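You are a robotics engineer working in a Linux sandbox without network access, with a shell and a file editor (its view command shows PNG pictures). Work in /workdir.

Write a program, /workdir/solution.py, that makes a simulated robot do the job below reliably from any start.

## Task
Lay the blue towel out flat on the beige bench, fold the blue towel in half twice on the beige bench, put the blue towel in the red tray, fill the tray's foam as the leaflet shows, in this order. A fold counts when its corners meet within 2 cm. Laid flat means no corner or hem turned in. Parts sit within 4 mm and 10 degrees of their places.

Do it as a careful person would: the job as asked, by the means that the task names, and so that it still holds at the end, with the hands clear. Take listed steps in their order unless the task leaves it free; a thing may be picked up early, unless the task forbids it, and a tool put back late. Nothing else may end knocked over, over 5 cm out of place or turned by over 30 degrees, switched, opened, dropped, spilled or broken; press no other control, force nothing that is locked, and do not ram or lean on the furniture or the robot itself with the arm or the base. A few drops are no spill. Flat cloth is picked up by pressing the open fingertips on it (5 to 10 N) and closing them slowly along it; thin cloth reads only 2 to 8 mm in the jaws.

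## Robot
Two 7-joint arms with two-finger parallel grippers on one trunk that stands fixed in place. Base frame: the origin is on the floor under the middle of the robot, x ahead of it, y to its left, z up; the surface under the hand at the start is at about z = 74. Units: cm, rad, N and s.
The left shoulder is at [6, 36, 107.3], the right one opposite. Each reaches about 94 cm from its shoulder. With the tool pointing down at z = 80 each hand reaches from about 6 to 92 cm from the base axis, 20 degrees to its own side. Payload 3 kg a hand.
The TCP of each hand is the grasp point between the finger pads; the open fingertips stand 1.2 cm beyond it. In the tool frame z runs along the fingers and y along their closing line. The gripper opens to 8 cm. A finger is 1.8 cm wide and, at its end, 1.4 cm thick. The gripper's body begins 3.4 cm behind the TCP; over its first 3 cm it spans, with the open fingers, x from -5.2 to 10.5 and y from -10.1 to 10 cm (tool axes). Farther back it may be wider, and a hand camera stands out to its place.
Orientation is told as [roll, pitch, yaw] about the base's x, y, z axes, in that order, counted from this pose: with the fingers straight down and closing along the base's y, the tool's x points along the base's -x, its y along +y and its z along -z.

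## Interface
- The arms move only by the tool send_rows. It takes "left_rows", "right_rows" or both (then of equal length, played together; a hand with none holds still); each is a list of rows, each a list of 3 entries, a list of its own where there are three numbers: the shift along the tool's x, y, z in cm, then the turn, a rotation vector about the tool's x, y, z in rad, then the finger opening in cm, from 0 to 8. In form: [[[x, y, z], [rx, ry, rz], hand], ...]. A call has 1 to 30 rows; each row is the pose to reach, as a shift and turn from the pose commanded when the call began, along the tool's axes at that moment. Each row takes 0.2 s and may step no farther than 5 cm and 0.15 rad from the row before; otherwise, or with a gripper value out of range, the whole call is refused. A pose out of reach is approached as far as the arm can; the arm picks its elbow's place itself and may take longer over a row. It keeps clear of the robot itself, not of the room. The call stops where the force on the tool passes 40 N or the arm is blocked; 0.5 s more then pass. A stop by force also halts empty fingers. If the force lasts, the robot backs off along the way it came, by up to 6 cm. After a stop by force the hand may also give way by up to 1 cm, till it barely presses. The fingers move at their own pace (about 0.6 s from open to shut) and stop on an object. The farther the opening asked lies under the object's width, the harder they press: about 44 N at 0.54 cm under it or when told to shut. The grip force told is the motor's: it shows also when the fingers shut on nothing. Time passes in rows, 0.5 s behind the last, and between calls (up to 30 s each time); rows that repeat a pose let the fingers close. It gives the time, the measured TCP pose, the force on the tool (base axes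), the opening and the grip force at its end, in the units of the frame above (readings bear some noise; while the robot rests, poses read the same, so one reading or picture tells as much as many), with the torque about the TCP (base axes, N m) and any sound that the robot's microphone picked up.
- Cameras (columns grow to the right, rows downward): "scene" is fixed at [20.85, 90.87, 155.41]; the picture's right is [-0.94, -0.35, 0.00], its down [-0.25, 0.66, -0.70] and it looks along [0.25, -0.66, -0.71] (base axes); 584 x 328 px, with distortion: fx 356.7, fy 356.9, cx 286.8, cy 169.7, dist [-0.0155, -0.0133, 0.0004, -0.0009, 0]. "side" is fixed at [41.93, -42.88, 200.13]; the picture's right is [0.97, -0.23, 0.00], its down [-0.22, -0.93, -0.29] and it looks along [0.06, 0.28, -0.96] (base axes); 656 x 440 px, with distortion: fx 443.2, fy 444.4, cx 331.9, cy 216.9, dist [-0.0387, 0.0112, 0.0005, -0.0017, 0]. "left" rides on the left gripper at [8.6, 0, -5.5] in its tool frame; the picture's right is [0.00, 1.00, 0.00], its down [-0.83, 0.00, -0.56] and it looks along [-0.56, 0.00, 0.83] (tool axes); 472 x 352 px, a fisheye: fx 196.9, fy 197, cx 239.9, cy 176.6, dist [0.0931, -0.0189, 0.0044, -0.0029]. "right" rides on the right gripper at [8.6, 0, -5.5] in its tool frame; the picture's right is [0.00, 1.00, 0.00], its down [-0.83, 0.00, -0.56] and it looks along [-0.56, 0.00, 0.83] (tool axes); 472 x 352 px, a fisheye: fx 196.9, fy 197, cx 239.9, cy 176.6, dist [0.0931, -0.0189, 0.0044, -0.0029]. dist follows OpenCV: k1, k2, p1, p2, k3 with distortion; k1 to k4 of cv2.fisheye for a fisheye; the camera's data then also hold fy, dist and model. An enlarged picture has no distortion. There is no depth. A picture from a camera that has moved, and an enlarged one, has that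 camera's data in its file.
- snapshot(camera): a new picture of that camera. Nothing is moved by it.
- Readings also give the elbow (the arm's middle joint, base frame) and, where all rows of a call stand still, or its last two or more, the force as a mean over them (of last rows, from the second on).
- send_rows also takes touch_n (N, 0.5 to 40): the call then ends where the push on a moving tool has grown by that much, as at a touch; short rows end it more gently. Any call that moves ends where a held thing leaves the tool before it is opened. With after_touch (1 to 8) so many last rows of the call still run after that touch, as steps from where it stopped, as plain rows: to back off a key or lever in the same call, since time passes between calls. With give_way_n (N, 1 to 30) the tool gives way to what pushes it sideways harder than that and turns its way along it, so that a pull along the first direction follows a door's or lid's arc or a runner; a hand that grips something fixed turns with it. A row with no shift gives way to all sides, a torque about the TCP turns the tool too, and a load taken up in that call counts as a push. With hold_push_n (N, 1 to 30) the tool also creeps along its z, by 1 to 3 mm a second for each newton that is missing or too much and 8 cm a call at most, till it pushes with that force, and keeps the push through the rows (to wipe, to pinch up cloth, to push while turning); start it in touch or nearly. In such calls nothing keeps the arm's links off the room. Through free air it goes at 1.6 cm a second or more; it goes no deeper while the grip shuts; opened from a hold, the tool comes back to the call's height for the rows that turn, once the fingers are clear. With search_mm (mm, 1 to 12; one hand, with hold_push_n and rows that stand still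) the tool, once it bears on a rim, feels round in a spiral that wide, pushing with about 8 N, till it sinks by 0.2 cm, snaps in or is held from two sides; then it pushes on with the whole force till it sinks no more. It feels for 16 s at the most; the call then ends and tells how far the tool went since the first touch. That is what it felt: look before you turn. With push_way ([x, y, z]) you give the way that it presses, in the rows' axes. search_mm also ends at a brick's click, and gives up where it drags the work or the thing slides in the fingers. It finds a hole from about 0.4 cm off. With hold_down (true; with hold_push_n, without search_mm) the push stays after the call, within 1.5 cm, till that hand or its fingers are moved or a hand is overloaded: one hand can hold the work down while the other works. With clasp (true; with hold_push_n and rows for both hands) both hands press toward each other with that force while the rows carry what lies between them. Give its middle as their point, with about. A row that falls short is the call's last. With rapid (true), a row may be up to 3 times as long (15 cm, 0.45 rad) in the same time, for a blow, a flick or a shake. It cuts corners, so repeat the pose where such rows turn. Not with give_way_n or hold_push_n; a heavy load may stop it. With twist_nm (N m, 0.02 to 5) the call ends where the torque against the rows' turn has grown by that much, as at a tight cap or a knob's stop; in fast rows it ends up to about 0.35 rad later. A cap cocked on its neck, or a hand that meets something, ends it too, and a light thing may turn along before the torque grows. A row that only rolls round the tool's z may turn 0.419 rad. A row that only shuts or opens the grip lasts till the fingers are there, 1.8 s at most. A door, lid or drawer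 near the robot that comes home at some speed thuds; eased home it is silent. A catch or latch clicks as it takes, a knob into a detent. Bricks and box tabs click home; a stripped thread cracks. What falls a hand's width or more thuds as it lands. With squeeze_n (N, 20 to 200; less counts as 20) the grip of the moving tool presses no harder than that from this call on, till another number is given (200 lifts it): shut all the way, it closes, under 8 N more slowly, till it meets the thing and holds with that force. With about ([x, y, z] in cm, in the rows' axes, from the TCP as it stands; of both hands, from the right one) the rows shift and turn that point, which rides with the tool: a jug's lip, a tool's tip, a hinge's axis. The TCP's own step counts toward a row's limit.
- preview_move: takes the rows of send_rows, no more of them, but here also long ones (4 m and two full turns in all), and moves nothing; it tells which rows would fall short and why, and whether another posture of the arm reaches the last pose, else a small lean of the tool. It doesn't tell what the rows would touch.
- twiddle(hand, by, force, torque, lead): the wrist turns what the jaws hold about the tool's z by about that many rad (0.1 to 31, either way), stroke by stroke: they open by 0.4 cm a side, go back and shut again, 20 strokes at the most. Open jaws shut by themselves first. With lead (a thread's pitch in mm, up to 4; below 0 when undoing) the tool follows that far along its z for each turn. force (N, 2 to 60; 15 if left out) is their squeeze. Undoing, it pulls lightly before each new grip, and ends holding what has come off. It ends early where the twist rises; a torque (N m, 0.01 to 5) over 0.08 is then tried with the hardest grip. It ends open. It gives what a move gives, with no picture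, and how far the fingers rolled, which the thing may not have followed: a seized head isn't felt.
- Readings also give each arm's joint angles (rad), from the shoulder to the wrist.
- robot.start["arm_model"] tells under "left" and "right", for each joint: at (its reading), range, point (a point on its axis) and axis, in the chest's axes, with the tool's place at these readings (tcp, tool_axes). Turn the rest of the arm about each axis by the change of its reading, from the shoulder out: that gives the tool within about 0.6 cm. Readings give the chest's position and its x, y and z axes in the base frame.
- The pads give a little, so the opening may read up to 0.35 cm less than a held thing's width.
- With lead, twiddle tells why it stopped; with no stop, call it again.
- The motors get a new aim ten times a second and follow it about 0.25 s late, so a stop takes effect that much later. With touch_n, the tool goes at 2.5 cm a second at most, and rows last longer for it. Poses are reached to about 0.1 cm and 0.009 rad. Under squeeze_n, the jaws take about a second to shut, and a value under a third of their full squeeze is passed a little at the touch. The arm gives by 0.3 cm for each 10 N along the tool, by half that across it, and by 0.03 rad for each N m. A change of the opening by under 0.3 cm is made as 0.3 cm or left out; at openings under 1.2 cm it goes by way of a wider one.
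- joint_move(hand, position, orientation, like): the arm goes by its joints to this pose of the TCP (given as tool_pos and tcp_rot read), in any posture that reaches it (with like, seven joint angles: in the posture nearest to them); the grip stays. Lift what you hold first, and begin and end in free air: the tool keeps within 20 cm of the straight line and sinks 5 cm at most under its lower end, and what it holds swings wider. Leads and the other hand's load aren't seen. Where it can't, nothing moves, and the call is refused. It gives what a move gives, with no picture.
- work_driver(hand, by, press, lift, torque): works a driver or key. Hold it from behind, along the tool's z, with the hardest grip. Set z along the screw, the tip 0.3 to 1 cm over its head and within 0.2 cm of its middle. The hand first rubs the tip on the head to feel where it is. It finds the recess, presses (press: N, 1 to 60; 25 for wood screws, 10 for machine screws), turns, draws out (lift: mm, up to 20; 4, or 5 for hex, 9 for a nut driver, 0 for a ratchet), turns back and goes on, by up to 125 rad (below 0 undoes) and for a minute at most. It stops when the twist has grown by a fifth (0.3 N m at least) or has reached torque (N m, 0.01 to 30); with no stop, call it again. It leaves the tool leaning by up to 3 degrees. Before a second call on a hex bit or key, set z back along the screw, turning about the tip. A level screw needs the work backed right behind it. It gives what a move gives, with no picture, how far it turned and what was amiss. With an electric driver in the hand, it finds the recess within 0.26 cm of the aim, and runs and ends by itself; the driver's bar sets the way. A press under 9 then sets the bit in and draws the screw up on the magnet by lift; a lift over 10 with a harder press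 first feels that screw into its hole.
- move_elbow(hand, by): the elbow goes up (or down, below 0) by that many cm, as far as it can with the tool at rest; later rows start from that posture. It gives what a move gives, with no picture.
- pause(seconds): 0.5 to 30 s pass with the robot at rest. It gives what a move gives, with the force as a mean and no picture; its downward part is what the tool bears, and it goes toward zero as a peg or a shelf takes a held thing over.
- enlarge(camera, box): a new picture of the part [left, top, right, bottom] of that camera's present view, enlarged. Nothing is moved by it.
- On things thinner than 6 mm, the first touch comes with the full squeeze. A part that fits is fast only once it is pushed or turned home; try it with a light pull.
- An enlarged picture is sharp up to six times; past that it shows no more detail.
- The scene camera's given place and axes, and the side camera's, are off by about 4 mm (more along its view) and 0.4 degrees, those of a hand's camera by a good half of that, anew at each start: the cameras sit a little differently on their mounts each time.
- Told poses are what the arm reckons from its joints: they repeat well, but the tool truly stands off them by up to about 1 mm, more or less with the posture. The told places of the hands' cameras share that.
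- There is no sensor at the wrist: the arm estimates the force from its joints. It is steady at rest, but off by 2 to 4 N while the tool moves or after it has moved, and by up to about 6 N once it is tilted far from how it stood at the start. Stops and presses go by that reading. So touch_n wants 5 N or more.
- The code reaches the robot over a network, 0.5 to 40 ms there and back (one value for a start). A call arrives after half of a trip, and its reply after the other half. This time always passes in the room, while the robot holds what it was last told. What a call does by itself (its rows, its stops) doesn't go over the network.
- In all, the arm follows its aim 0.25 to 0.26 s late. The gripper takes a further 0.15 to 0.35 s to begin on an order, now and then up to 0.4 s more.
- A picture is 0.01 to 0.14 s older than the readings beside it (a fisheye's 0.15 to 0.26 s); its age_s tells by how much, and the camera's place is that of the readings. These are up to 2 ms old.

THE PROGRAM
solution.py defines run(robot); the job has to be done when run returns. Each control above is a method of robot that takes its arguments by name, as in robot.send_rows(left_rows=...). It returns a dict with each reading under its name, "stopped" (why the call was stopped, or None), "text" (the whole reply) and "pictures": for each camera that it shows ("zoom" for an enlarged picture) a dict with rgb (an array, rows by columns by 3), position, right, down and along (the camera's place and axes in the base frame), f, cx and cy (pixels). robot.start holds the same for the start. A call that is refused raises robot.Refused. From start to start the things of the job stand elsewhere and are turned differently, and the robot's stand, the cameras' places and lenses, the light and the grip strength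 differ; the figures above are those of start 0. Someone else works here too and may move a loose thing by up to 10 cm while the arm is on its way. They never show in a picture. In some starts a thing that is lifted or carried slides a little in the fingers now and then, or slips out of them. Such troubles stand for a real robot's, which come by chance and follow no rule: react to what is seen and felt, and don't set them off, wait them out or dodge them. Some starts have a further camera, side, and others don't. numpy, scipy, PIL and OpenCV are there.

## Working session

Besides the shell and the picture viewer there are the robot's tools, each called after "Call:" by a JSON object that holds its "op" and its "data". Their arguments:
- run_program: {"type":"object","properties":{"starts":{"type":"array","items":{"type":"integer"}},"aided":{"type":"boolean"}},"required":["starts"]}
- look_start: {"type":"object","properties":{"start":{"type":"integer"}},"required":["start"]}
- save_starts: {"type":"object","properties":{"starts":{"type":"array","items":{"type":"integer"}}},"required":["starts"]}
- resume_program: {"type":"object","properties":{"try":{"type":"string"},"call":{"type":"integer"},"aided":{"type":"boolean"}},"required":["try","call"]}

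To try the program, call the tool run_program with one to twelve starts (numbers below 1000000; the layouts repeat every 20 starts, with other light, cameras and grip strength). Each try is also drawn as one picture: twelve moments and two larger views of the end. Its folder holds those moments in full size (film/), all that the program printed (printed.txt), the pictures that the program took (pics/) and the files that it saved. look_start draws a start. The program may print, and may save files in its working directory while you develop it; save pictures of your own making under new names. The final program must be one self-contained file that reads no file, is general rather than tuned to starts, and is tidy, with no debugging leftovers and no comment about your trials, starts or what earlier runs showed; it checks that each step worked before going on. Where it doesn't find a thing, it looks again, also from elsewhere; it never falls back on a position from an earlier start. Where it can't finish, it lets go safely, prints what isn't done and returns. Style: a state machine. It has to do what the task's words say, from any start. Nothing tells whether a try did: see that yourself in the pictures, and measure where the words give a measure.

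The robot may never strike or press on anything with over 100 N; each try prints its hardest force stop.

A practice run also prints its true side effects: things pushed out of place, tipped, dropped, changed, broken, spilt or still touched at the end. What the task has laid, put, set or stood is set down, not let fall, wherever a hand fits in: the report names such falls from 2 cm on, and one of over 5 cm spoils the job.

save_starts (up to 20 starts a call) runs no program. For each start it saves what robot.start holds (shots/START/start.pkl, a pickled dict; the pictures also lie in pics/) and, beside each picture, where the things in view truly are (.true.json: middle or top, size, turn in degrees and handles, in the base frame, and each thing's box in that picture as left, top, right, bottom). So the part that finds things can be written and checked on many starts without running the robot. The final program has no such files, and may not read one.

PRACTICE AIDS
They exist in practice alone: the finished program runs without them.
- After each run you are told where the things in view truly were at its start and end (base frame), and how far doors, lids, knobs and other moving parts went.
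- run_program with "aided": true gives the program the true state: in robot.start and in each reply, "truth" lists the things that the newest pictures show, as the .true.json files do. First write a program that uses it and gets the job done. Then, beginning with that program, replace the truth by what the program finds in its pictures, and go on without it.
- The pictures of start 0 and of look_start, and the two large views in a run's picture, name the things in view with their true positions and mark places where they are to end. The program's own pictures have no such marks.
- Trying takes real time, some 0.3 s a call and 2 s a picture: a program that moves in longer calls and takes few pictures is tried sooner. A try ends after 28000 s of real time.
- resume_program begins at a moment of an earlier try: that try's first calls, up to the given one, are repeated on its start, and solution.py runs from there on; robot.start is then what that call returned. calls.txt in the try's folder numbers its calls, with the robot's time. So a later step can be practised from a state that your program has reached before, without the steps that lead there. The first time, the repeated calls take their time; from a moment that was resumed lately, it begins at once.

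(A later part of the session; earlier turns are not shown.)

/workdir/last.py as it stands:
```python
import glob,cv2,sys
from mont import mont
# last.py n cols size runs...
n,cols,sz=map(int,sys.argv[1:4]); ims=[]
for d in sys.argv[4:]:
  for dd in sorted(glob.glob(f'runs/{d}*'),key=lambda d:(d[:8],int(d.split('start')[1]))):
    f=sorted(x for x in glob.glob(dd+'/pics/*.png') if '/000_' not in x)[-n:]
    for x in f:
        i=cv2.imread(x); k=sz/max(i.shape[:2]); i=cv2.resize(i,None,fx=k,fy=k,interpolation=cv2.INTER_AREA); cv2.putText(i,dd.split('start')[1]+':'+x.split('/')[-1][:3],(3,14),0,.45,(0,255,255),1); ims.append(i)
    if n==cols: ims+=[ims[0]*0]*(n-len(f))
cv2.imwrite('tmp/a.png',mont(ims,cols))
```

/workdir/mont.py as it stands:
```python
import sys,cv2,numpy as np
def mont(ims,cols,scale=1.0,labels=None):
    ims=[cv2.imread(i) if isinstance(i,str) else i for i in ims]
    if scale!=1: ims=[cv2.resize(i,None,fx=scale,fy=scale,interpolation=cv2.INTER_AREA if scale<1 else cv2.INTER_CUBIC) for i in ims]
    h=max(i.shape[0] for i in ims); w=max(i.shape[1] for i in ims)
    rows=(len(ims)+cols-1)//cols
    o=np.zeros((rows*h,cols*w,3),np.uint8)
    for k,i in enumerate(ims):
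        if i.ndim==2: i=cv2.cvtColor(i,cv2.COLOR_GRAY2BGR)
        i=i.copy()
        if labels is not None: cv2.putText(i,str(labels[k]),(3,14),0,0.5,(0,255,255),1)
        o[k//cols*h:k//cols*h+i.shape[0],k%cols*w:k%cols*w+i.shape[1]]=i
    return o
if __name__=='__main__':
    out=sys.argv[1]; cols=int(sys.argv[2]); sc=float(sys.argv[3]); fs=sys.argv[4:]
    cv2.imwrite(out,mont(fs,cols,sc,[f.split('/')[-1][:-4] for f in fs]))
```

```bash
cd /workdir; cat src/3_parts.py
```

```text
# ---------------------------------------------------------------- the bench and its rigid things

class Bench:
    """What is known of the bench, and the handling of the tray and the parts on it."""

    def __init__(self, rig):
        self.rig = rig
        self.paper, self.parts, self.seated = {}, {}, []
        self.tray = self.home = self.leaflet = self.edge = self.end = None
        self.heap = np.zeros((0, 3))

    # ----- finding things

    def survey(self):
        rig = self.rig
        rig.move(**{h: way(z=112) for h in HANDS})
        rig.move(left=rig.overhead("left", (48, 42), 126))
        for station in ((48, -12), (50, -35), (58, 5)):
            rig.move(hold=1, right=rig.overhead("right", station, 126))
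            view = TopView(rig.robot.snapshot(camera="right")["pictures"]["right"], (55, -10), (32, 50), 76, 0.2)
            self.paper["right"] = bench_colour(view)
            reds = view.patches(is_tray(*view.tint(self.paper["right"])), 250, gap=1.0)
            if reds:
                break
        need(reds, "the tray is not in sight")
        self.tray = vec(*(reds[0].mean(0) - vec(4, 0)), BENCH_Z, 0)
        self.find_tray()
        self.home = self.tray.copy()
        rig.move(hold=1, left=rig.overhead("left", self.tray[:2] + vec(-6, 61), 120))
        view = rig.look("left", self.tray[:2] + vec(0, 65), (27, 34))
        self.paper["left"] = bench_colour(view)
        self.edge, self.end, self.leaflet = find_bench(view, self.paper["left"], self.tray)

    def find_tray(self):
        """Places the tray by its red rim, from above."""
        for offset in ((-5, 0), (-2, 8), (-2, -8)):
            self.rig.move(hold=1, right=[way(z=max(90, self.rig.pos["right"][2])),
                                         self.rig.overhead("right", self.tray[:2] + offset, 120)])
            view = self.rig.look("right", self.tray, (28, 24), 77)
            for rim in view.patches(is_tray(*view.tint(self.paper["right"])), 250, gap=1.5)[:1]:
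                pose, misfit = view.match(rim, TRAY, BENCH_Z, np.arange(-0.6, 0.61, 0.1))
                self.tray = pose
                if misfit < 0.5:
                    return
        raise Setback("the tray's rim is not in sight")

    def spot_parts(self, hand, view, wanted):
        """The wanted parts that stand on the bench in a view."""
        foot = view.eye[:2] + (view.xy - view.eye[:2]) * (view.eye[2] - BENCH_Z) / (view.eye[2] - view.z)
        hidden = view.silhouette(posed(LEAFLET, self.leaflet), 0.3) | view.silhouette(posed(TRAY, self.tray), 0.3)
        found = find_parts(view, self.paper[hand], hidden, {part: BENCH_Z for part in wanted})
        return {part: pose for part, pose in found.items() if self.edge < pose[0] < self.edge + 50 and pose[1] < self.end}

    def find_loose(self, wanted):
        """Searches the bench from above for parts that are not in the foam."""
        missing = set(wanted)
        side = self.home[1] + 11.5
        for x, y in ((14, 50), (17, 22), (8, 64), (22, 40), (8, 5)):
            self.withdraw("right")
            self.rig.move(hold=1, left=[way(z=max(90, self.rig.pos["left"][2])),
                                        self.rig.overhead("left", (self.edge + x, side + y), 116)])
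            for centre in grid(self.edge + vec(11, 29), side + y + vec(-12, 12)).reshape(-1, 2):
                view = self.rig.look("left", centre, (12, 15), 77, 0.07)
                for part, pose in self.spot_parts("left", view, self.loose()).items():
                    if (np.abs(view.cast(pose[:3] + vec(0, 0, 4)) - centre) < vec(11.5, 14.5)).all():
                        self.parts[part] = pose
                        missing.discard(part)
            if not missing:
                return
        raise Setback("not found standing: " + ", ".join(part.name for part in missing))

    def loose(self):
        return [part for part in LEAFLET_ORDER if part not in self.seated]

    # ----- planning

    def obstacles(self, but=None):
        others = [posed(part.body, pose) for part, pose in self.parts.items() if part is not but]
        return np.vstack([posed(LEAFLET, self.leaflet), posed(TRAY, self.tray), self.heap, *others])

    def stance(self, hand, part, pose, hold, play):
        """The best waypoint to have a part at a pose between the fingers: (merit, room, waypoint)."""
        twist, tip, level = hold
        obstacles, period = self.obstacles(part), part.period or np.pi / 12
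        obstacles = obstacles[np.argsort(norm(obstacles[:, :2] - pose[:2]))[:900]]
        options = []
        for yaw in wrap(pose[3] + twist, period) + period * np.arange(-int(5 / period), int(5 / period) + 1):
            grasp = way(pose, pose[2] + level, yaw, leaning(towards(yaw), tip), part.width(twist) + 2 * play)
            if strain(hand, grasp) < 8:
                clear = room(grasp, obstacles)
                options.append((min(clear, 1.5, 3 * clear) - strain(hand, grasp), clear, grasp))
        return max(options, key=lambda option: option[0], default=(-np.inf, -np.inf, None))

    def plan(self, hand, part, goal, shallow=False):
        """Waypoints to take a part and to set it down at a goal, and the least room at either."""
        plans, highest = [], part.waist + 0.35
        for twist, tip in product((0, np.pi / 2) if part is BITS else (0,), (0, 0.35, 0.7) if part is OIL else (0, 0.3, -0.3)):
            lowest = max(2.4 if goal[2] == BENCH_Z else 3.35 + 0.6 * abs(tip), part.waist - 0.9, part.height - 3.3 / np.cos(tip))
            for level in [highest] if shallow else np.linspace(lowest, highest, 1 + int((highest - lowest) / 0.3 + 0.5)):
                take = self.stance(hand, part, self.parts[part], (twist, tip, level), 0.5 if shallow else 0.8)
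                put = self.stance(hand, part, goal, (twist, tip, level), 0.45)
                merit = take[0] + put[0] - 0.3 * twist - 2 * abs(tip) - (4 if part is OIL else 1.5) * level
                plans.append((merit, take[2], put[2], min(take[1], put[1])))
        _, grasp, put, clear = max(plans, key=lambda plan: plan[0])
        need(grasp is not None and put is not None, f"the {part.name} is out of reach")
        return grasp, put, clear

    def free_spot(self, hand, part, xs, ys):
        """A handy place in a region that keeps a part away from the others."""
        spots = grid(np.arange(*xs), np.arange(*ys)).reshape(-1, 2)
        gaps = [norm(spots - pose[:2]) - 3 * (OIL in (part, other)) for other, pose in self.parts.items() if other is not part]
        merit = np.minimum(np.min(gaps, 0), 10) - 0.03 * norm(spots - self.parts[part][:2])
        merit -= 0.5 * np.maximum(37 - norm(spots - SHOULDER[hand][:2]), 0)
        return vec(*spots[merit.argmax()], BENCH_Z, 0)

    def track(self, hand, goal, obstacles, radius):
        """Level points to a goal, over the bench and, where that is cheap, round what stands on it."""
        start = self.rig.aim[hand][:2]
        vias = grid(self.edge + np.arange(4, 28, 3), np.linspace(start[1], goal[1], 7)).reshape(-1, 2)
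        sheet, best = posed(LEAFLET[:22], self.leaflet)[:, :2], (np.inf, None)
        for via in ((start + goal[:2]) / 2, *vias):
            line = np.vstack([np.linspace(a, b, 2 + int(norm(b - a) / 2.5))[1:] for a, b in ((start, via), (via, goal[:2]))])
            tops = ((norm(line[:, None] - obstacles[:, :2]) < radius) * (obstacles[:, 2] - BENCH_Z)).max(1)
            toll = 1 + 0.6 * tops + np.maximum(35 - norm(line - SHOULDER[hand][:2]), 0)
            toll += np.maximum(10 - norm(line[:, None] - sheet).min(1), 0)
            cost = toll @ norm(np.diff(line, axis=0, prepend=[start]))
            best = min(best, (cost, np.vstack([start, line])), key=lambda option: option[0])
        return best[1]

    def travel(self, hand, goal, lowest, part=None):
        """Takes a hand, and the part in it, over a waypoint: at the lowest height, or as much higher as is needed."""
        start, obstacles = self.rig.aim[hand], self.obstacles(part)
        below, radius = (start[2] - self.parts[part][2], part.body[:, 0].max() + 3) if part else (0, 0)
        line = self.track(hand, goal, obstacles[len(LEAFLET)::3], radius)
        run = np.r_[0, np.cumsum(norm(np.diff(line, axis=0)) + 1e-3)]
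        poses = start + np.outer(run / run[-1], goal - start)
        poses[:, :2], poses[:, 2], poses[:, 6] = line, lowest, self.rig.width[hand]
        for pose in poses:
            pose[2] = max(lowest, obstacles[norm(obstacles[:, :2] - pose[:2]) < radius, 2].max(initial=0) + below + 1.2)
            if part and box_distance(pose[:2] - self.tray[:2], (20, 14)) < 0:
                pose[2] = max(pose[2], BENCH_Z + below + 4.2)
            while room(pose, obstacles) < 1.2 and pose[2] < lowest + 14:
                pose[2] += 1
        poses[:, 2] = (poses[:, 2] - 0.8 * np.abs(run[:, None] - run)).max(1)
        poses[:, 2], poses[:, 6] = np.maximum(poses[:, 2], start[2] - 0.8 * run), start[6]
        if not part:
            poses = [poses[0], *(in_reach(hand, pose) for pose in poses[:0:-2][::-1]), way(z=lowest)]
        self.rig.move(step=4.9, hold=1, **{hand: poses})

    def withdraw(self, hand):
        """Takes an empty hand up and out to its own side."""
        y = self.home[1] + (66 if hand == "left" else -8)
        rest = way((self.edge + 12, y), 104, 0, (0, 0), 8)
        if norm(self.rig.aim[hand][:3] - rest[:3]) > 1:
            self.rig.move(**{hand: [way(z=max(90, self.rig.aim[hand][2])), way(z=max(96, self.rig.aim[hand][2])), rest]})

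    # ----- handling parts

    def inspect(self, hand, part, goal):
        """Looks at a part and what is round it from close above, with the hand turned to take it."""
        rig = self.rig
        grasp = self.plan(hand, part, goal)[0]
        for _ in range(4):
            if rig.aim[hand][6] < 8:
                rig.fingers(**{hand: 8})
            self.travel(hand, way(grasp, 87, grasp[3], (0, 0), 8), 87)
            view = rig.look(hand, grasp, 8, 77, 0.05)
            found = self.spot_parts(hand, view, self.loose())
            need(part in found, f"the {part.name} is not where it was")
            self.parts.update({p: pose for p, pose in found.items() if p is part or norm(pose[:2] - grasp[:2]) < 7})
            rims = view.patches(is_towel(*view.tint(self.paper[hand])), 15)
            self.heap = np.vstack([self.heap[:0], *(np.c_[rim, np.full(len(rim), z)][::8] for rim in rims for z in (76.5, 78.5))])
            before, grasp = grasp, self.plan(hand, part, goal)[0]
            if norm(grasp[:2] - before[:2]) < 1.5 and abs(grasp[3] - before[3]) < 0.6:
                return

    def take(self, hand, part, goal, shallow=False):
        """Grips a part; gives the waypoint at which to set it down."""
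        rig = self.rig
        grasp, put, clear = self.plan(hand, part, goal, shallow)
        print('take', hand[0], part.name[:3], '%.1f' % clear, np.round(grasp[:6], 1), np.round(put[3], 1), end=' ') #DEV
        need(clear > -0.5 or shallow, f"no room to take the {part.name}")
        rig.move(**{hand: [way(grasp, 87, grasp[3], grasp[4:6], 8), way(z=BENCH_Z + part.height + 2, grip=grasp[6])]})
        need(rig.attempt(step=1.5, options={"touch_n": 8}, **{hand: grasp}) or rig.pos[hand][2] < grasp[2] + 0.25,
             f"a finger met something by the {part.name}")
        rig.fingers({"squeeze_n": 40}, **{hand: [0, 0]})
        self.check_held(hand, part, put)
        return put

    def check_held(self, hand, part, put):
        need(abs(self.rig.width[hand] - put[6] + 1) < 0.5, f"the {part.name} is not in the fingers")

    def let_go(self, hand, opening):
        self.rig.fingers(**{hand: [opening] * 3})
        self.rig.move(**{hand: in_reach(hand, self.rig.aim[hand] * [1, 1, 0, 1, 1, 1, 1] + [0, 0, 87, 0, 0, 0, 0])})

    def set_down(self, hand, part, put, goal):
        rig = self.rig
        self.check_held(hand, part, put)
        if rig.aim[hand][2] > put[2] + 1.9:
            rig.move(**{hand: way(z=put[2] + 1.7)})
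        rig.attempt(step=0.4, options={"touch_n": 6}, **{hand: way(z=put[2] - 0.3)})
        print('set %.2f' % (rig.pos[hand][2] - put[2]), rig.width[hand]) #DEV
        self.parts[part] = goal
        self.let_go(hand, put[6])

    def shift(self, hand, part, goal):
        """Stands a part elsewhere on the bench; one that leans on the towel is first eased away by its very top."""
        self.inspect(hand, part, goal)
        pose = self.parts[part]
        if norm(self.heap[:, :2] - pose[:2]).min(initial=np.inf) < part.width() / 2 + 1:
            obstacles = self.obstacles(part)[:, :2]
            aside = vec(*max(pose[:2] + 4 * COMPASS.T, key=lambda xy: norm(obstacles - xy).min()), *pose[2:])
            put = self.take(hand, part, aside, shallow=True)
            put[3:6] = self.rig.aim[hand][3:6]
            self.rig.move(step=1.0, **{hand: [way(z=put[2] + 0.5), way(put)]})
            self.set_down(hand, part, put, aside)
            self.inspect(hand, part, goal)
        put = self.take(hand, part, goal)
        self.travel(hand, put, put[2] + 1.5, part)
        self.set_down(hand, part, put, goal)

    # ----- the tray and its foam

    def berth(self):
        """The place, as near to the right as may be, at which the left hand reaches the tray's compartment."""
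        pose = self.home - vec(0, 7, 0, 0)
        while norm(posed(COMPARTMENT + vec(9.6, 6.7, 0), pose)[:2] - SHOULDER["left"][:2]) > 88:
            pose[:2] += -0.5 * AHEAD if pose[0] > self.home[0] - 7 else 0.5 * LEFT
        return pose

    def slide_tray(self, goal):
        """Draws the tray to a place by the middle of its right wall."""
        rig = self.rig
        start, end = (posed([1.0, -11.2, 2.3], pose) for pose in (self.tray, goal))
        self.travel("right", way(start, 88, self.tray[3], (0, 0), 8), 88)
        rig.move(right=way(z=79.5, grip=3.4))
        need(rig.attempt(step=1.0, options={"touch_n": 8}, right=way(z=start[2])), "a finger met the tray's rim")
        rig.fingers({"squeeze_n": 40}, right=[0, 0])
        need(0.1 < rig.width["right"] < 1.5, "the tray's wall is not in the fingers")
        rig.move(step=0.8, turn=0.04, hold=1, right=way(end, yaw=goal[3]))
        self.let_go("right", 3.0)
        self.tray = goal.copy()
        self.find_tray()
        need(norm(self.tray[:2] - goal[:2]) < 1.5, "the tray did not follow")

    def gauge_foam(self):
        """Fits the foam's pose and the right camera's seat to views of the empty pockets from several sides."""
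        rig, views = self.rig, []
        middle = posed([-11, 0, 0], self.tray)[:2]
        for yaw, offset, z in ((0, 4, 92), (0, 0, 83), (1.5, 4, 90), (2.7, 3, 87)):
            rig.move(hold=2, right=way(middle + towards(yaw) * offset, max(z, 87 if self.seated else 0), yaw, (0, 0), 8))
            view = rig.look("right", middle, (6.5, 11), FOAM_Z, 0.04)
            rays = pocket_rays(view, self.tray, self.loose())
            if rays:
                views.append((view.eye, rays, rig.axes["right"]))
        need(len(views) > 2, "the foam's pockets are not in sight")

        def misfit(p):
            tray, errors = vec(p[0], p[1], BENCH_Z, p[2]), [(p[3:] + rig.trim["right"]) * np.repeat([0.7, 30], 3)]
            for eye, rays, axes in views:
                turn = Rotation.from_rotvec(axes @ p[6:]).as_matrix()
                errors.append(pocket_misfit(eye + axes @ p[3:6], {k: r @ turn.T for k, r in rays.items()}, tray))
            return np.concatenate(errors)

        fit = least_squares(misfit, np.r_[self.tray[[0, 1, 3]], np.zeros(6)], loss="soft_l1", f_scale=0.03, x_scale="jac", max_nfev=30)
        print('gauge', fit.x, '%.3f' % np.median(np.abs(fit.fun))) #DEV
        need(np.median(np.abs(fit.fun)) < 0.07, "the foam's pockets do not match")
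        self.tray[[0, 1, 3]] = fit.x[:3]
        rig.trim["right"] = rig.trim["right"] + fit.x[3:]

    def insert(self, part):
        """Takes a part from the bench and seats it in its pocket."""
        rig = self.rig
        self.inspect("right", part, pocket_of(part, self.tray))
        put = self.take("right", part, pocket_of(part, self.tray))
        self.travel("right", put, put[2] + 1.0, part)
        self.check_held("right", part, put)
        rig.move(hold=1, right=way(z=put[2] + FOAM_Z - POCKET_Z + 1.0))
        rig.attempt(step=0.3, options={"touch_n": 8}, right=way(z=put[2] - 0.4))
        print('in', rig.pos['right'] - put[:3], rig.width['right']) #DEV
        if rig.pos["right"][2] > put[2] + 0.9:
            rig.attempt(hold=9, options={"hold_push_n": 10, "search_mm": 5, "push_way": (-rig.axes["right"][2]).tolist()}, right=way())
            print('  search', rig.pos['right'] - put[:3], rig.force['right'], rig.width['right']) #DEV
        self.parts[part] = pocket_of(part, self.tray)
        self.seated.append(part)
        self.let_go("right", put[6])
```

Call:
{"op": "run_program", "data": {"starts": [173,178,164,171], "aided": true}}

```text
start 173: the program ran to its end; ended at 213 s after 124 calls; force stops 1, the hardest at 40 N; side effects: none; picture: runs/059_start173/film.png
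truly, at the start (base frame, cm): blue towel middle [61.5, -11.6, 75.9], its own corners [[65.2, -10.1, 74.1], [70.9, -15.6, 75.6], [65.6, -23.0, 75.1], [52.7, -3.4, 74.1]], 31% lying open; beige bench top [59.7, -7.0, 74.0], turned -90.0 degrees; red tray top [63.0, -39.0, 74.4], turned -90.0 degrees; grease tin middle [50.2, 22.5, 75.8], turned 7.0 degrees; oil bottle middle [42.0, 32.1, 78.3], turned -12.0 degrees; threadlock bottle middle [61.6, 21.7, 77.5], turned 20.0 degrees; bit case middle [49.5, 34.5, 76.1], turned -66.0 degrees; earplug case middle [62.0, 33.6, 76.0], turned 24.0 degrees; air coupling middle [41.5, 38.9, 76.1], turned 105.0 degrees; red tray middle [56.5, -39.0, 75.5], turned -90.0 degrees; leaflet middle [75.8, 31.4, 88.3], turned -94.0 degrees
truly, at the end (base frame, cm): blue towel middle [56.1, -34.7, 75.0], its own corners [[61.8, -43.5, 75.0], [64.5, -37.6, 74.5], [62.5, -45.8, 74.5], [63.8, -42.9, 76.4]], 30% lying open; beige bench top [59.7, -7.0, 74.0], turned -90.0 degrees; red tray top [55.9, -35.1, 74.4], turned -90.0 degrees; grease tin middle [50.2, 22.5, 75.8], turned 7.0 degrees; oil bottle middle [42.0, 32.1, 78.3], turned -12.0 degrees; threadlock bottle middle [61.6, 21.7, 77.5], turned 20.0 degrees; bit case middle [49.5, 34.5, 76.1], turned -66.0 degrees; earplug case middle [62.0, 33.6, 76.0], turned 24.0 degrees; air coupling middle [41.5, 38.9, 76.1], turned 105.0 degrees; red tray middle [49.4, -35.1, 75.5], turned -90.0 degrees; leaflet middle [75.8, 31.4, 88.3], turned -94.0 degrees

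start 178: the program ran to its end; ended at 235 s after 122 calls; force stops 1, the hardest at 40 N; side effects: shift towel is still touched; picture: runs/059_start178/film.png
truly, at the start (base frame, cm): blue towel middle [56.2, 10.2, 75.9], its own corners [[58.0, 13.7, 74.1], [65.6, 10.5, 74.1], [64.9, 1.8, 75.0], [44.5, 12.8, 74.1]], 31% lying open; beige bench top [49.7, 13.0, 74.0], turned -90.0 degrees; red tray top [53.0, -19.0, 74.4], turned -90.0 degrees; grease tin middle [40.0, 40.3, 75.8], turned -160.0 degrees; oil bottle middle [32.1, 32.5, 78.3], turned -145.0 degrees; threadlock bottle middle [41.5, 29.6, 77.5], turned -128.0 degrees; bit case middle [37.6, 50.3, 76.1], turned 25.0 degrees; earplug case middle [47.3, 24.6, 76.0], turned 139.0 degrees; air coupling middle [55.1, 56.3, 76.1], turned -89.0 degrees; leaflet middle [66.9, 47.7, 88.3], turned -91.0 degrees; red tray middle [46.5, -19.0, 75.5], turned -90.0 degrees
truly, at the end (base frame, cm): blue towel middle [49.9, -3.5, 74.6], its own corners [[53.4, -14.3, 74.1], [54.8, -11.2, 78.1], [53.4, -12.1, 76.1], [55.4, -12.4, 74.7]], 27% lying open; beige bench top [49.7, 13.0, 74.0], turned -90.0 degrees; red tray top [53.1, -25.9, 74.4], turned -90.0 degrees; grease tin middle [40.0, 40.3, 75.8], turned -160.0 degrees; oil bottle middle [32.3, 63.0, 78.3], turned -72.0 degrees; threadlock bottle middle [50.4, 37.9, 77.5], turned -118.0 degrees; bit case middle [37.6, 50.3, 76.1], turned 25.0 degrees; earplug case middle [48.1, 47.8, 76.0], turned 1.0 degrees; air coupling middle [55.1, 56.3, 76.1], turned -89.0 degrees; red tray middle [46.6, -25.9, 75.5], turned -90.0 degrees

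start 164: the program ran to its end; ended at 269 s after 159 calls; force stops 0; side effects: none; picture: runs/059_start164/film.png
truly, at the start (base frame, cm): blue towel middle [71.4, 5.6, 76.0], its own corners [[73.8, 6.3, 74.1], [79.7, -1.6, 75.3], [75.1, -6.2, 75.9], [62.4, 13.8, 77.1]], 29% lying open; beige bench top [69.8, 3.0, 74.0], turned -90.0 degrees; red tray top [73.0, -29.0, 74.4], turned -90.0 degrees; grease tin middle [65.1, 15.6, 75.8], turned -90.0 degrees; oil bottle middle [50.9, 31.8, 78.3], turned -137.0 degrees; threadlock bottle middle [57.0, 46.1, 77.5], turned 121.0 degrees; bit case middle [68.8, 24.3, 76.1], turned -10.0 degrees; earplug case middle [69.6, 30.0, 76.0], turned -17.0 degrees; air coupling middle [62.7, 37.2, 76.1], turned 115.0 degrees; red tray middle [66.5, -29.0, 75.5], turned -90.0 degrees; leaflet middle [86.0, 40.6, 88.3], turned -89.0 degrees
truly, at the end (base frame, cm): blue towel middle [65.9, -24.5, 74.9], its own corners [[73.1, -30.7, 75.6], [73.5, -32.1, 74.5], [73.9, -32.4, 74.7], [74.1, -32.3, 75.5]], 25% lying open; beige bench top [69.8, 3.0, 74.0], turned -90.0 degrees; red tray top [66.3, -24.6, 74.4], turned -90.0 degrees; grease tin middle [65.3, 52.0, 75.8], turned -107.0 degrees; oil bottle middle [50.9, 31.8, 78.3], turned -137.0 degrees; threadlock bottle middle [57.0, 46.1, 77.5], turned 121.0 degrees; bit case middle [71.4, 42.9, 76.1], turned 0.0 degrees; earplug case middle [69.6, 30.0, 76.0], turned -17.0 degrees; air coupling middle [62.7, 37.2, 76.1], turned 115.0 degrees; red tray middle [59.8, -24.6, 75.5], turned -90.0 degrees; leaflet middle [86.0, 40.6, 88.3], turned -89.0 degrees

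start 171: the program ran to its end; ended at 250 s after 149 calls; force stops 2, the hardest at 40 N; side effects: none; picture: runs/059_start171/film.png
truly, at the start (base frame, cm): blue towel middle [54.0, -8.9, 76.1], its own corners [[58.1, -9.2, 74.1], [62.0, -15.4, 75.5], [52.7, -20.8, 74.1], [46.8, 2.0, 74.1]], 31% lying open; beige bench top [54.7, -7.0, 74.0], turned -90.0 degrees; red tray top [58.0, -39.0, 74.4], turned -90.0 degrees; grease tin middle [57.8, 27.8, 75.8], turned -38.0 degrees; oil bottle middle [34.1, 21.8, 78.3], turned 126.0 degrees; threadlock bottle middle [33.4, 8.6, 77.5], turned -24.0 degrees; bit case middle [34.1, 37.1, 76.1], turned -61.0 degrees; earplug case middle [43.2, 28.3, 76.0], turned -23.0 degrees; air coupling middle [44.8, 21.2, 76.1], turned 3.0 degrees; red tray middle [51.5, -39.0, 75.5], turned -90.0 degrees; leaflet middle [71.4, 31.5, 88.3], turned -90.0 degrees
truly, at the end (base frame, cm): blue towel middle [52.0, -37.4, 75.7], its own corners [[58.9, -46.3, 74.5], [54.1, -45.8, 74.5], [58.2, -35.6, 74.5], [58.0, -34.2, 74.5]], 24% lying open; beige bench top [54.7, -7.0, 74.0], turned -90.0 degrees; red tray top [51.3, -39.3, 74.4], turned -90.0 degrees; grease tin middle [57.8, 27.8, 75.8], turned -38.0 degrees; oil bottle middle [34.1, 21.8, 78.3], turned 126.0 degrees; threadlock bottle middle [54.9, 18.1, 77.5], turned -81.0 degrees; bit case middle [34.1, 37.1, 76.1], turned -61.0 degrees; earplug case middle [43.2, 28.3, 76.0], turned -23.0 degrees; air coupling middle [44.8, 21.2, 76.1], turned 3.0 degrees; red tray middle [44.8, -39.3, 75.5], turned -90.0 degrees; leaflet middle [71.4, 31.5, 88.3], turned -90.0 degrees
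```

```bash
cd /workdir; for d in runs/059*; do echo $d; sed -n '/^\[flat/,$p' $d/log.txt|cut -c1-220; done; python last.py 12 12 160 059
```

```text
runs/059_start164
[flat] #91 t153/406 (35.1 29.4 0.5) (35.6 -3.9 0.1) (1.8 -4.6 0.1) (1.5 29.0 0.1) 1.0 top 0.5 
   F 0 [33.68 33.2 ] fill 1.003 gaps [0.2 0.2 0.3 0.1] c [18.38 -0.18] 0.00 @91 t153
  place [ 9.3 10.7  2.   2.1]
  press [(0.3, 7), (0.3, 7)] lifted [0.27, 0.27]
  span 31.4 [2 2 2 9]
not -2.0707963267948966 left hand would fall short: row 6, 7 (row 6: the arm would meet the other arm; short by 1.7 cm and 0.105 rad; another posture of the arm reaches the last pose)
right hand would fall short: row 6, 7 (row 6: the arm would meet the other arm; short by 0.9 cm and 0.052 rad; another posture of the arm re
  !!107 right hand: row 3 (row 3: the arm is stretched; short by 0.6 cm and 0.0 rad)
[fold1] #110 t187/525 (-3.2 23.6 -0.2) (26.5 7.4 0.1) (26.6 7.0 0.3) (-2.9 22.9 -0.1) 0.52 top 1.3 meet 0.8
   F 1 [34.07 16.92] fill 1.001 gaps [0.1 0.5 0.4 0.2] c [15.68 10.02] -0.50 @110 t187
  jut 2.22 edge -0.81
  press [(0.25, 7), (0.21, 7)] scooped [0.23, 0.27]
[lifted] #118 t197/570 (-0.2 21.9 4.8) (26.2 7.4 0.1) (26.0 7.0 0.2) (-0.2 21.6 4.9) 0.47 top 4.9 meet 0.4
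[down] #121 t205/625 (24.3 9.1 3.2) (26.2 7.4 0.1) (26.1 7.0 0.2) (24.3 8.8 3.2) 0.26 top 3.3 MEET 2.8
  !!122 left hand: row 3 (row 3: the arm is stretched; short by 0.6 cm and 0.0 rad)
[fold2] #125 t214/652 (27.1 7.7 1.0) (26.2 7.4 0.1) (26.0 7.0 0.3) (27.1 7.1 0.7) 0.27 top 1.8 MEET 1.3
   F 2 [16.95 17.06] fill 0.999 gaps [0.1 0.4 0.4 0.6] c [23.28  5.71] -0.48 @125 t214
[berth] #137 t236/699 (27.1 7.7 1.0) (26.2 7.4 0.1) (26.0 7.0 0.3) (27.1 7.1 0.7) 0.27 top 1.8 MEET 1.3
   F 2 [17.02 17.13] fill 0.999 gaps [0.1 0.4 0.4 0.6] c [23.39  5.61] -0.48 @137 t236
  press [(0.27, 6), (0.28, 5)] scooped [0.34, 0.72]
[lifted] #145 t246/752 (26.5 7.4 1.1) (26.8 7.3 0.1) (26.8 6.9 0.3) (27.8 6.9 0.8) 0.22 top 5.2 MEET 1.3
  span 15.1 [0 4 8]
[hung] #152 t254/809 (30.1 -12.8 3.6) (28.0 -14.6 1.9) (28.5 -14.9 1.7) (30.8 -14.0 1.6) 0.07 top 19.4 MEET 2.9
[down] #155 t260/847 (27.3 -13.1 1.5) (27.5 -14.6 0.5) (28.0 -14.9 0.7) (28.3 -14.7 1.5) 0.22 top 4.0 MEET 1.9
[stowed] #159 t269/872 (27.1 -13.2 1.6) (27.5 -14.6 0.5) (28.0 -14.9 0.7) (28.1 -14.8 1.5) 0.25 top 3.5 MEET 1.9
   F 2 [17.03 16.63] fill 1.004 gaps [0.4 0.1 0.2 0.2] c [ 19.93 -19.21] 0.00 @159 t269
runs/059_start171
[flat] #81 t131/345 (34.6 29.1 0.3) (35.0 -3.9 0.1) (1.1 -4.5 0.1) (1.2 28.9 0.3) 1.0 top 0.5 
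   F 0 [33.39 33.19] fill 1.000 gaps [0.4 0.2 0.4 0.2] c [18.21 -0.14] -0.00 @81 t131
  place [4.9 2.1 7.  2.1]
  press [(0.28, 8), (0.33, 2)]  !!85 stopped in row 1 (right hand):  limit at 40 N
 lifted [0.23, 0.23]
  span 31.4 [3 1 3 6]
[fold1] #100 t167/479 (-2.7 20.9 -0.2) (28.3 7.5 0.1) (28.6 7.4 0.2) (-2.3 20.4 0.3) 0.52 top 0.9 meet 0.6
   F 1 [33.55 16.68] fill 1.000 gaps [0.1 0.4 0.4 0.3] c [16.34  8.91] -0.39 @100 t167
  jut 1.72 edge -0.43
  press [(0.24, 9), (0.21, 6)] scooped [0.18, 0.28]
[lifted] #108 t179/527 (0.9 19.5 4.9) (27.5 7.4 0.1) (27.0 7.1 0.2) (0.9 20.1 5.7) 0.46 top 5.7 meet 0.6
[down] #111 t186/578 (26.1 9.3 3.0) (27.5 7.4 0.1) (27.2 7.1 0.6) (26.4 9.8 3.8) 0.25 top 3.8 MEET 2.8
[fold2] #115 t194/599 (28.4 8.2 0.9) (27.5 7.4 0.1) (27.2 7.1 0.2) (29.4 7.5 0.4) 0.27 top 2.2 MEET 2.2
   F 2 [16.86 16.96] fill 0.997 gaps [0.  0.3 0.8 0.6] c [24.21  5.19] -0.37 @115 t194
[berth] #127 t216/646 (28.4 8.2 0.9) (27.5 7.4 0.1) (27.2 7.1 0.2) (29.4 7.5 0.4) 0.27 top 2.2 MEET 2.2
   F 2 [16.87 16.98] fill 0.998 gaps [0.  0.3 0.8 0.5] c [24.34  5.18] -0.37 @127 t216
  press [(0.24, 7), (0.27, 9)]  !!132 stopped in row 4 (right hand):  limit at 40 N
 scooped [0.28, 1.15]
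[lifted] #135 t226/700 (27.8 8.6 0.8) (27.5 7.4 0.1) (27.4 7.2 0.3) (29.8 8.0 0.6) 0.23 top 5.0 MEET 2.4
  span 14.7 [-1  4 11]
[hung] #142 t235/772 (32.3 -17.7 3.9) (27.6 -18.3 1.9) (27.3 -8.0 0.5) (27.0 -7.2 0.5) 0.1 top 19.4 meet 4.7
[down] #145 t241/806 (28.2 -18.5 0.5) (23.4 -18.2 0.5) (27.2 -8.1 0.5) (27.0 -6.8 0.5) 0.22 top 6.3 meet 4.8
[stowed] #149 t250/831 (27.9 -18.8 0.5) (23.1 -18.3 0.5) (27.2 -8.1 0.5) (27.0 -6.7 0.5) 0.24 top 6.4 meet 4.8
   F 2 [15.96 17.38] fill 1.015 gaps [1.1 0.1 1.  1.3] c [ 20.77 -23.33] 0.05 @149 t250
runs/059_start173
[flat] #56 t90/255 (30.6 29.8 0.2) (27.0 -3.1 0.1) (-2.9 -2.5 -3.0) (-1.4 30.1 -1.4) 0.93 top 1.3 
   F None [30.35 32.11] fill 1.000 gaps [0.2 0.4 1.5 0.3] c [13.86  1.28] -0.03 @56 t90
  place [6.5 2.8 2.  2.2]
  press [(0.28, 6), (0.3, 9)] lifted [0.29, 0.29]
  span 30.2 [-1  0  2  2]
[fold1] #74 t132/402 (-2.4 19.3 -0.1) (30.3 10.7 0.1) (26.1 5.2 0.1) (-3.5 19.9 -1.3) 0.54 top 2.0 meet 6.9
   F 1 [33.75 17.55] fill 0.985 gaps [0.5 1.6 0.6 1.4] c [14.74  7.85] -0.43 @74 t132
  jut 1.32 edge -1.67
  press [(0.21, 6), (0.23, 3)] scooped [0.2, 0.29]
[lifted] #82 t143/441 (-2.0 19.7 -0.2) (30.2 10.7 0.1) (25.3 5.3 0.1) (0.4 18.4 2.6) 0.51 top 4.8 meet 7.3
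[down] #85 t150/481 (18.4 21.3 2.3) (30.2 10.7 0.1) (25.3 5.3 0.1) (24.5 8.1 0.5) 0.26 top 3.9 meet 6.3
[fold2] #89 t158/502 (18.6 21.3 2.1) (30.2 10.7 0.1) (25.3 5.3 0.1) (27.9 6.7 2.0) 0.28 top 3.8 meet 4.6
   F None [17.56 18.51] fill 0.969 gaps [0.6 0.4 2.  1.4] c [24.33  3.98] -0.39 @89 t158
[berth] #101 t178/542 (18.6 21.3 2.1) (30.2 10.7 0.1) (25.3 5.3 0.1) (27.9 6.7 2.0) 0.28 top 3.8 meet 4.6
   F None [17.56 18.5 ] fill 0.970 gaps [0.6 0.4 2.  1.4] c [24.3   3.96] -0.39 @101 t178
  press [(0.25, 7), (0.27, 5)] scooped [0.42, 1.09]
[lifted] #109 t189/594 (21.9 20.1 4.5) (30.6 10.5 0.1) (26.2 5.1 0.1) (28.8 6.4 2.0) 0.25 top 5.3 meet 4.5
  span 16.9 [-1  0  2 10]
[hung] #117 t199/660 (32.2 -15.7 5.4) (28.5 -10.1 1.0) (28.1 -18.4 4.0) (31.0 -15.6 3.7) 0.07 top 19.2 meet 4.0
[down] #120 t204/703 (26.1 -16.3 0.9) (28.5 -10.1 0.5) (26.6 -18.3 0.5) (28.1 -15.4 2.3) 0.27 top 3.6 meet 2.2
[stowed] #124 t212/734 (25.8 -16.0 1.0) (28.5 -10.1 0.5) (26.5 -18.3 0.5) (27.8 -15.4 2.4) 0.3 top 3.0 meet 2.4
   F None [17.39 19.34] fill 0.971 gaps [0.9 0.8 2.1 0.9] c [ 20.5  -20.29] -0.01 @124 t212
runs/059_start178
[flat] #91 t170/424 (34.8 29.0 0.1) (35.3 -4.1 0.1) (1.5 -4.6 0.1) (1.4 28.8 0.1) 1.0 top 0.6 
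   F 0 [33.49 33.09] fill 0.999 gaps [0.2 0.1 0.2 0.4] c [18.45 -0.06] 0.00 @91 t170
  place [1.  2.5 1.2 9.5]
  press [(0.31, 9), (0.31, 8)] lifted [0.23, 0.29]
  span 31.3 [-2  0  1  6]
[fold1] #109 t213/597 (29.5 -5.1 0.9) (-2.7 4.6 0.1) (-2.5 4.7 -0.1) (29.8 -4.9 0.8) 0.52 top 1.1 meet 0.3
   F 1 [33.7  16.65] fill 1.005 gaps [0.1 0.1 0.2 0.3] c [15.86 -4.84] -0.30 @109 t213
  jut 2.12 edge -0.54
  press [(0.26, 7), (0.2, 6)]  !!114 stopped in row 6 (right hand):  limit at 40 N
 scooped [0.2, 0.25]
[lifted] #117 t224/646 (27.4 -6.5 0.1) (0.1 5.0 5.3) (0.0 3.6 3.9) (29.4 -4.9 0.9) 0.47 top 5.3 meet 2.6
[down] #120 t232/703 (27.4 -6.8 0.1) (26.8 -3.2 3.1) (26.4 -4.5 1.8) (29.5 -5.0 0.3) 0.27 top 3.1 MEET 3.6
  !!121 right hand: row 3 (row 3: joint 3, 6 at its end; short by 0.6 cm and 0.017 rad)
  !!122 right hand: row 1 (row 1: joint 3, 6 at its end; short by 2.0 cm and 0.017 rad)
ABORT a move was cut short
```

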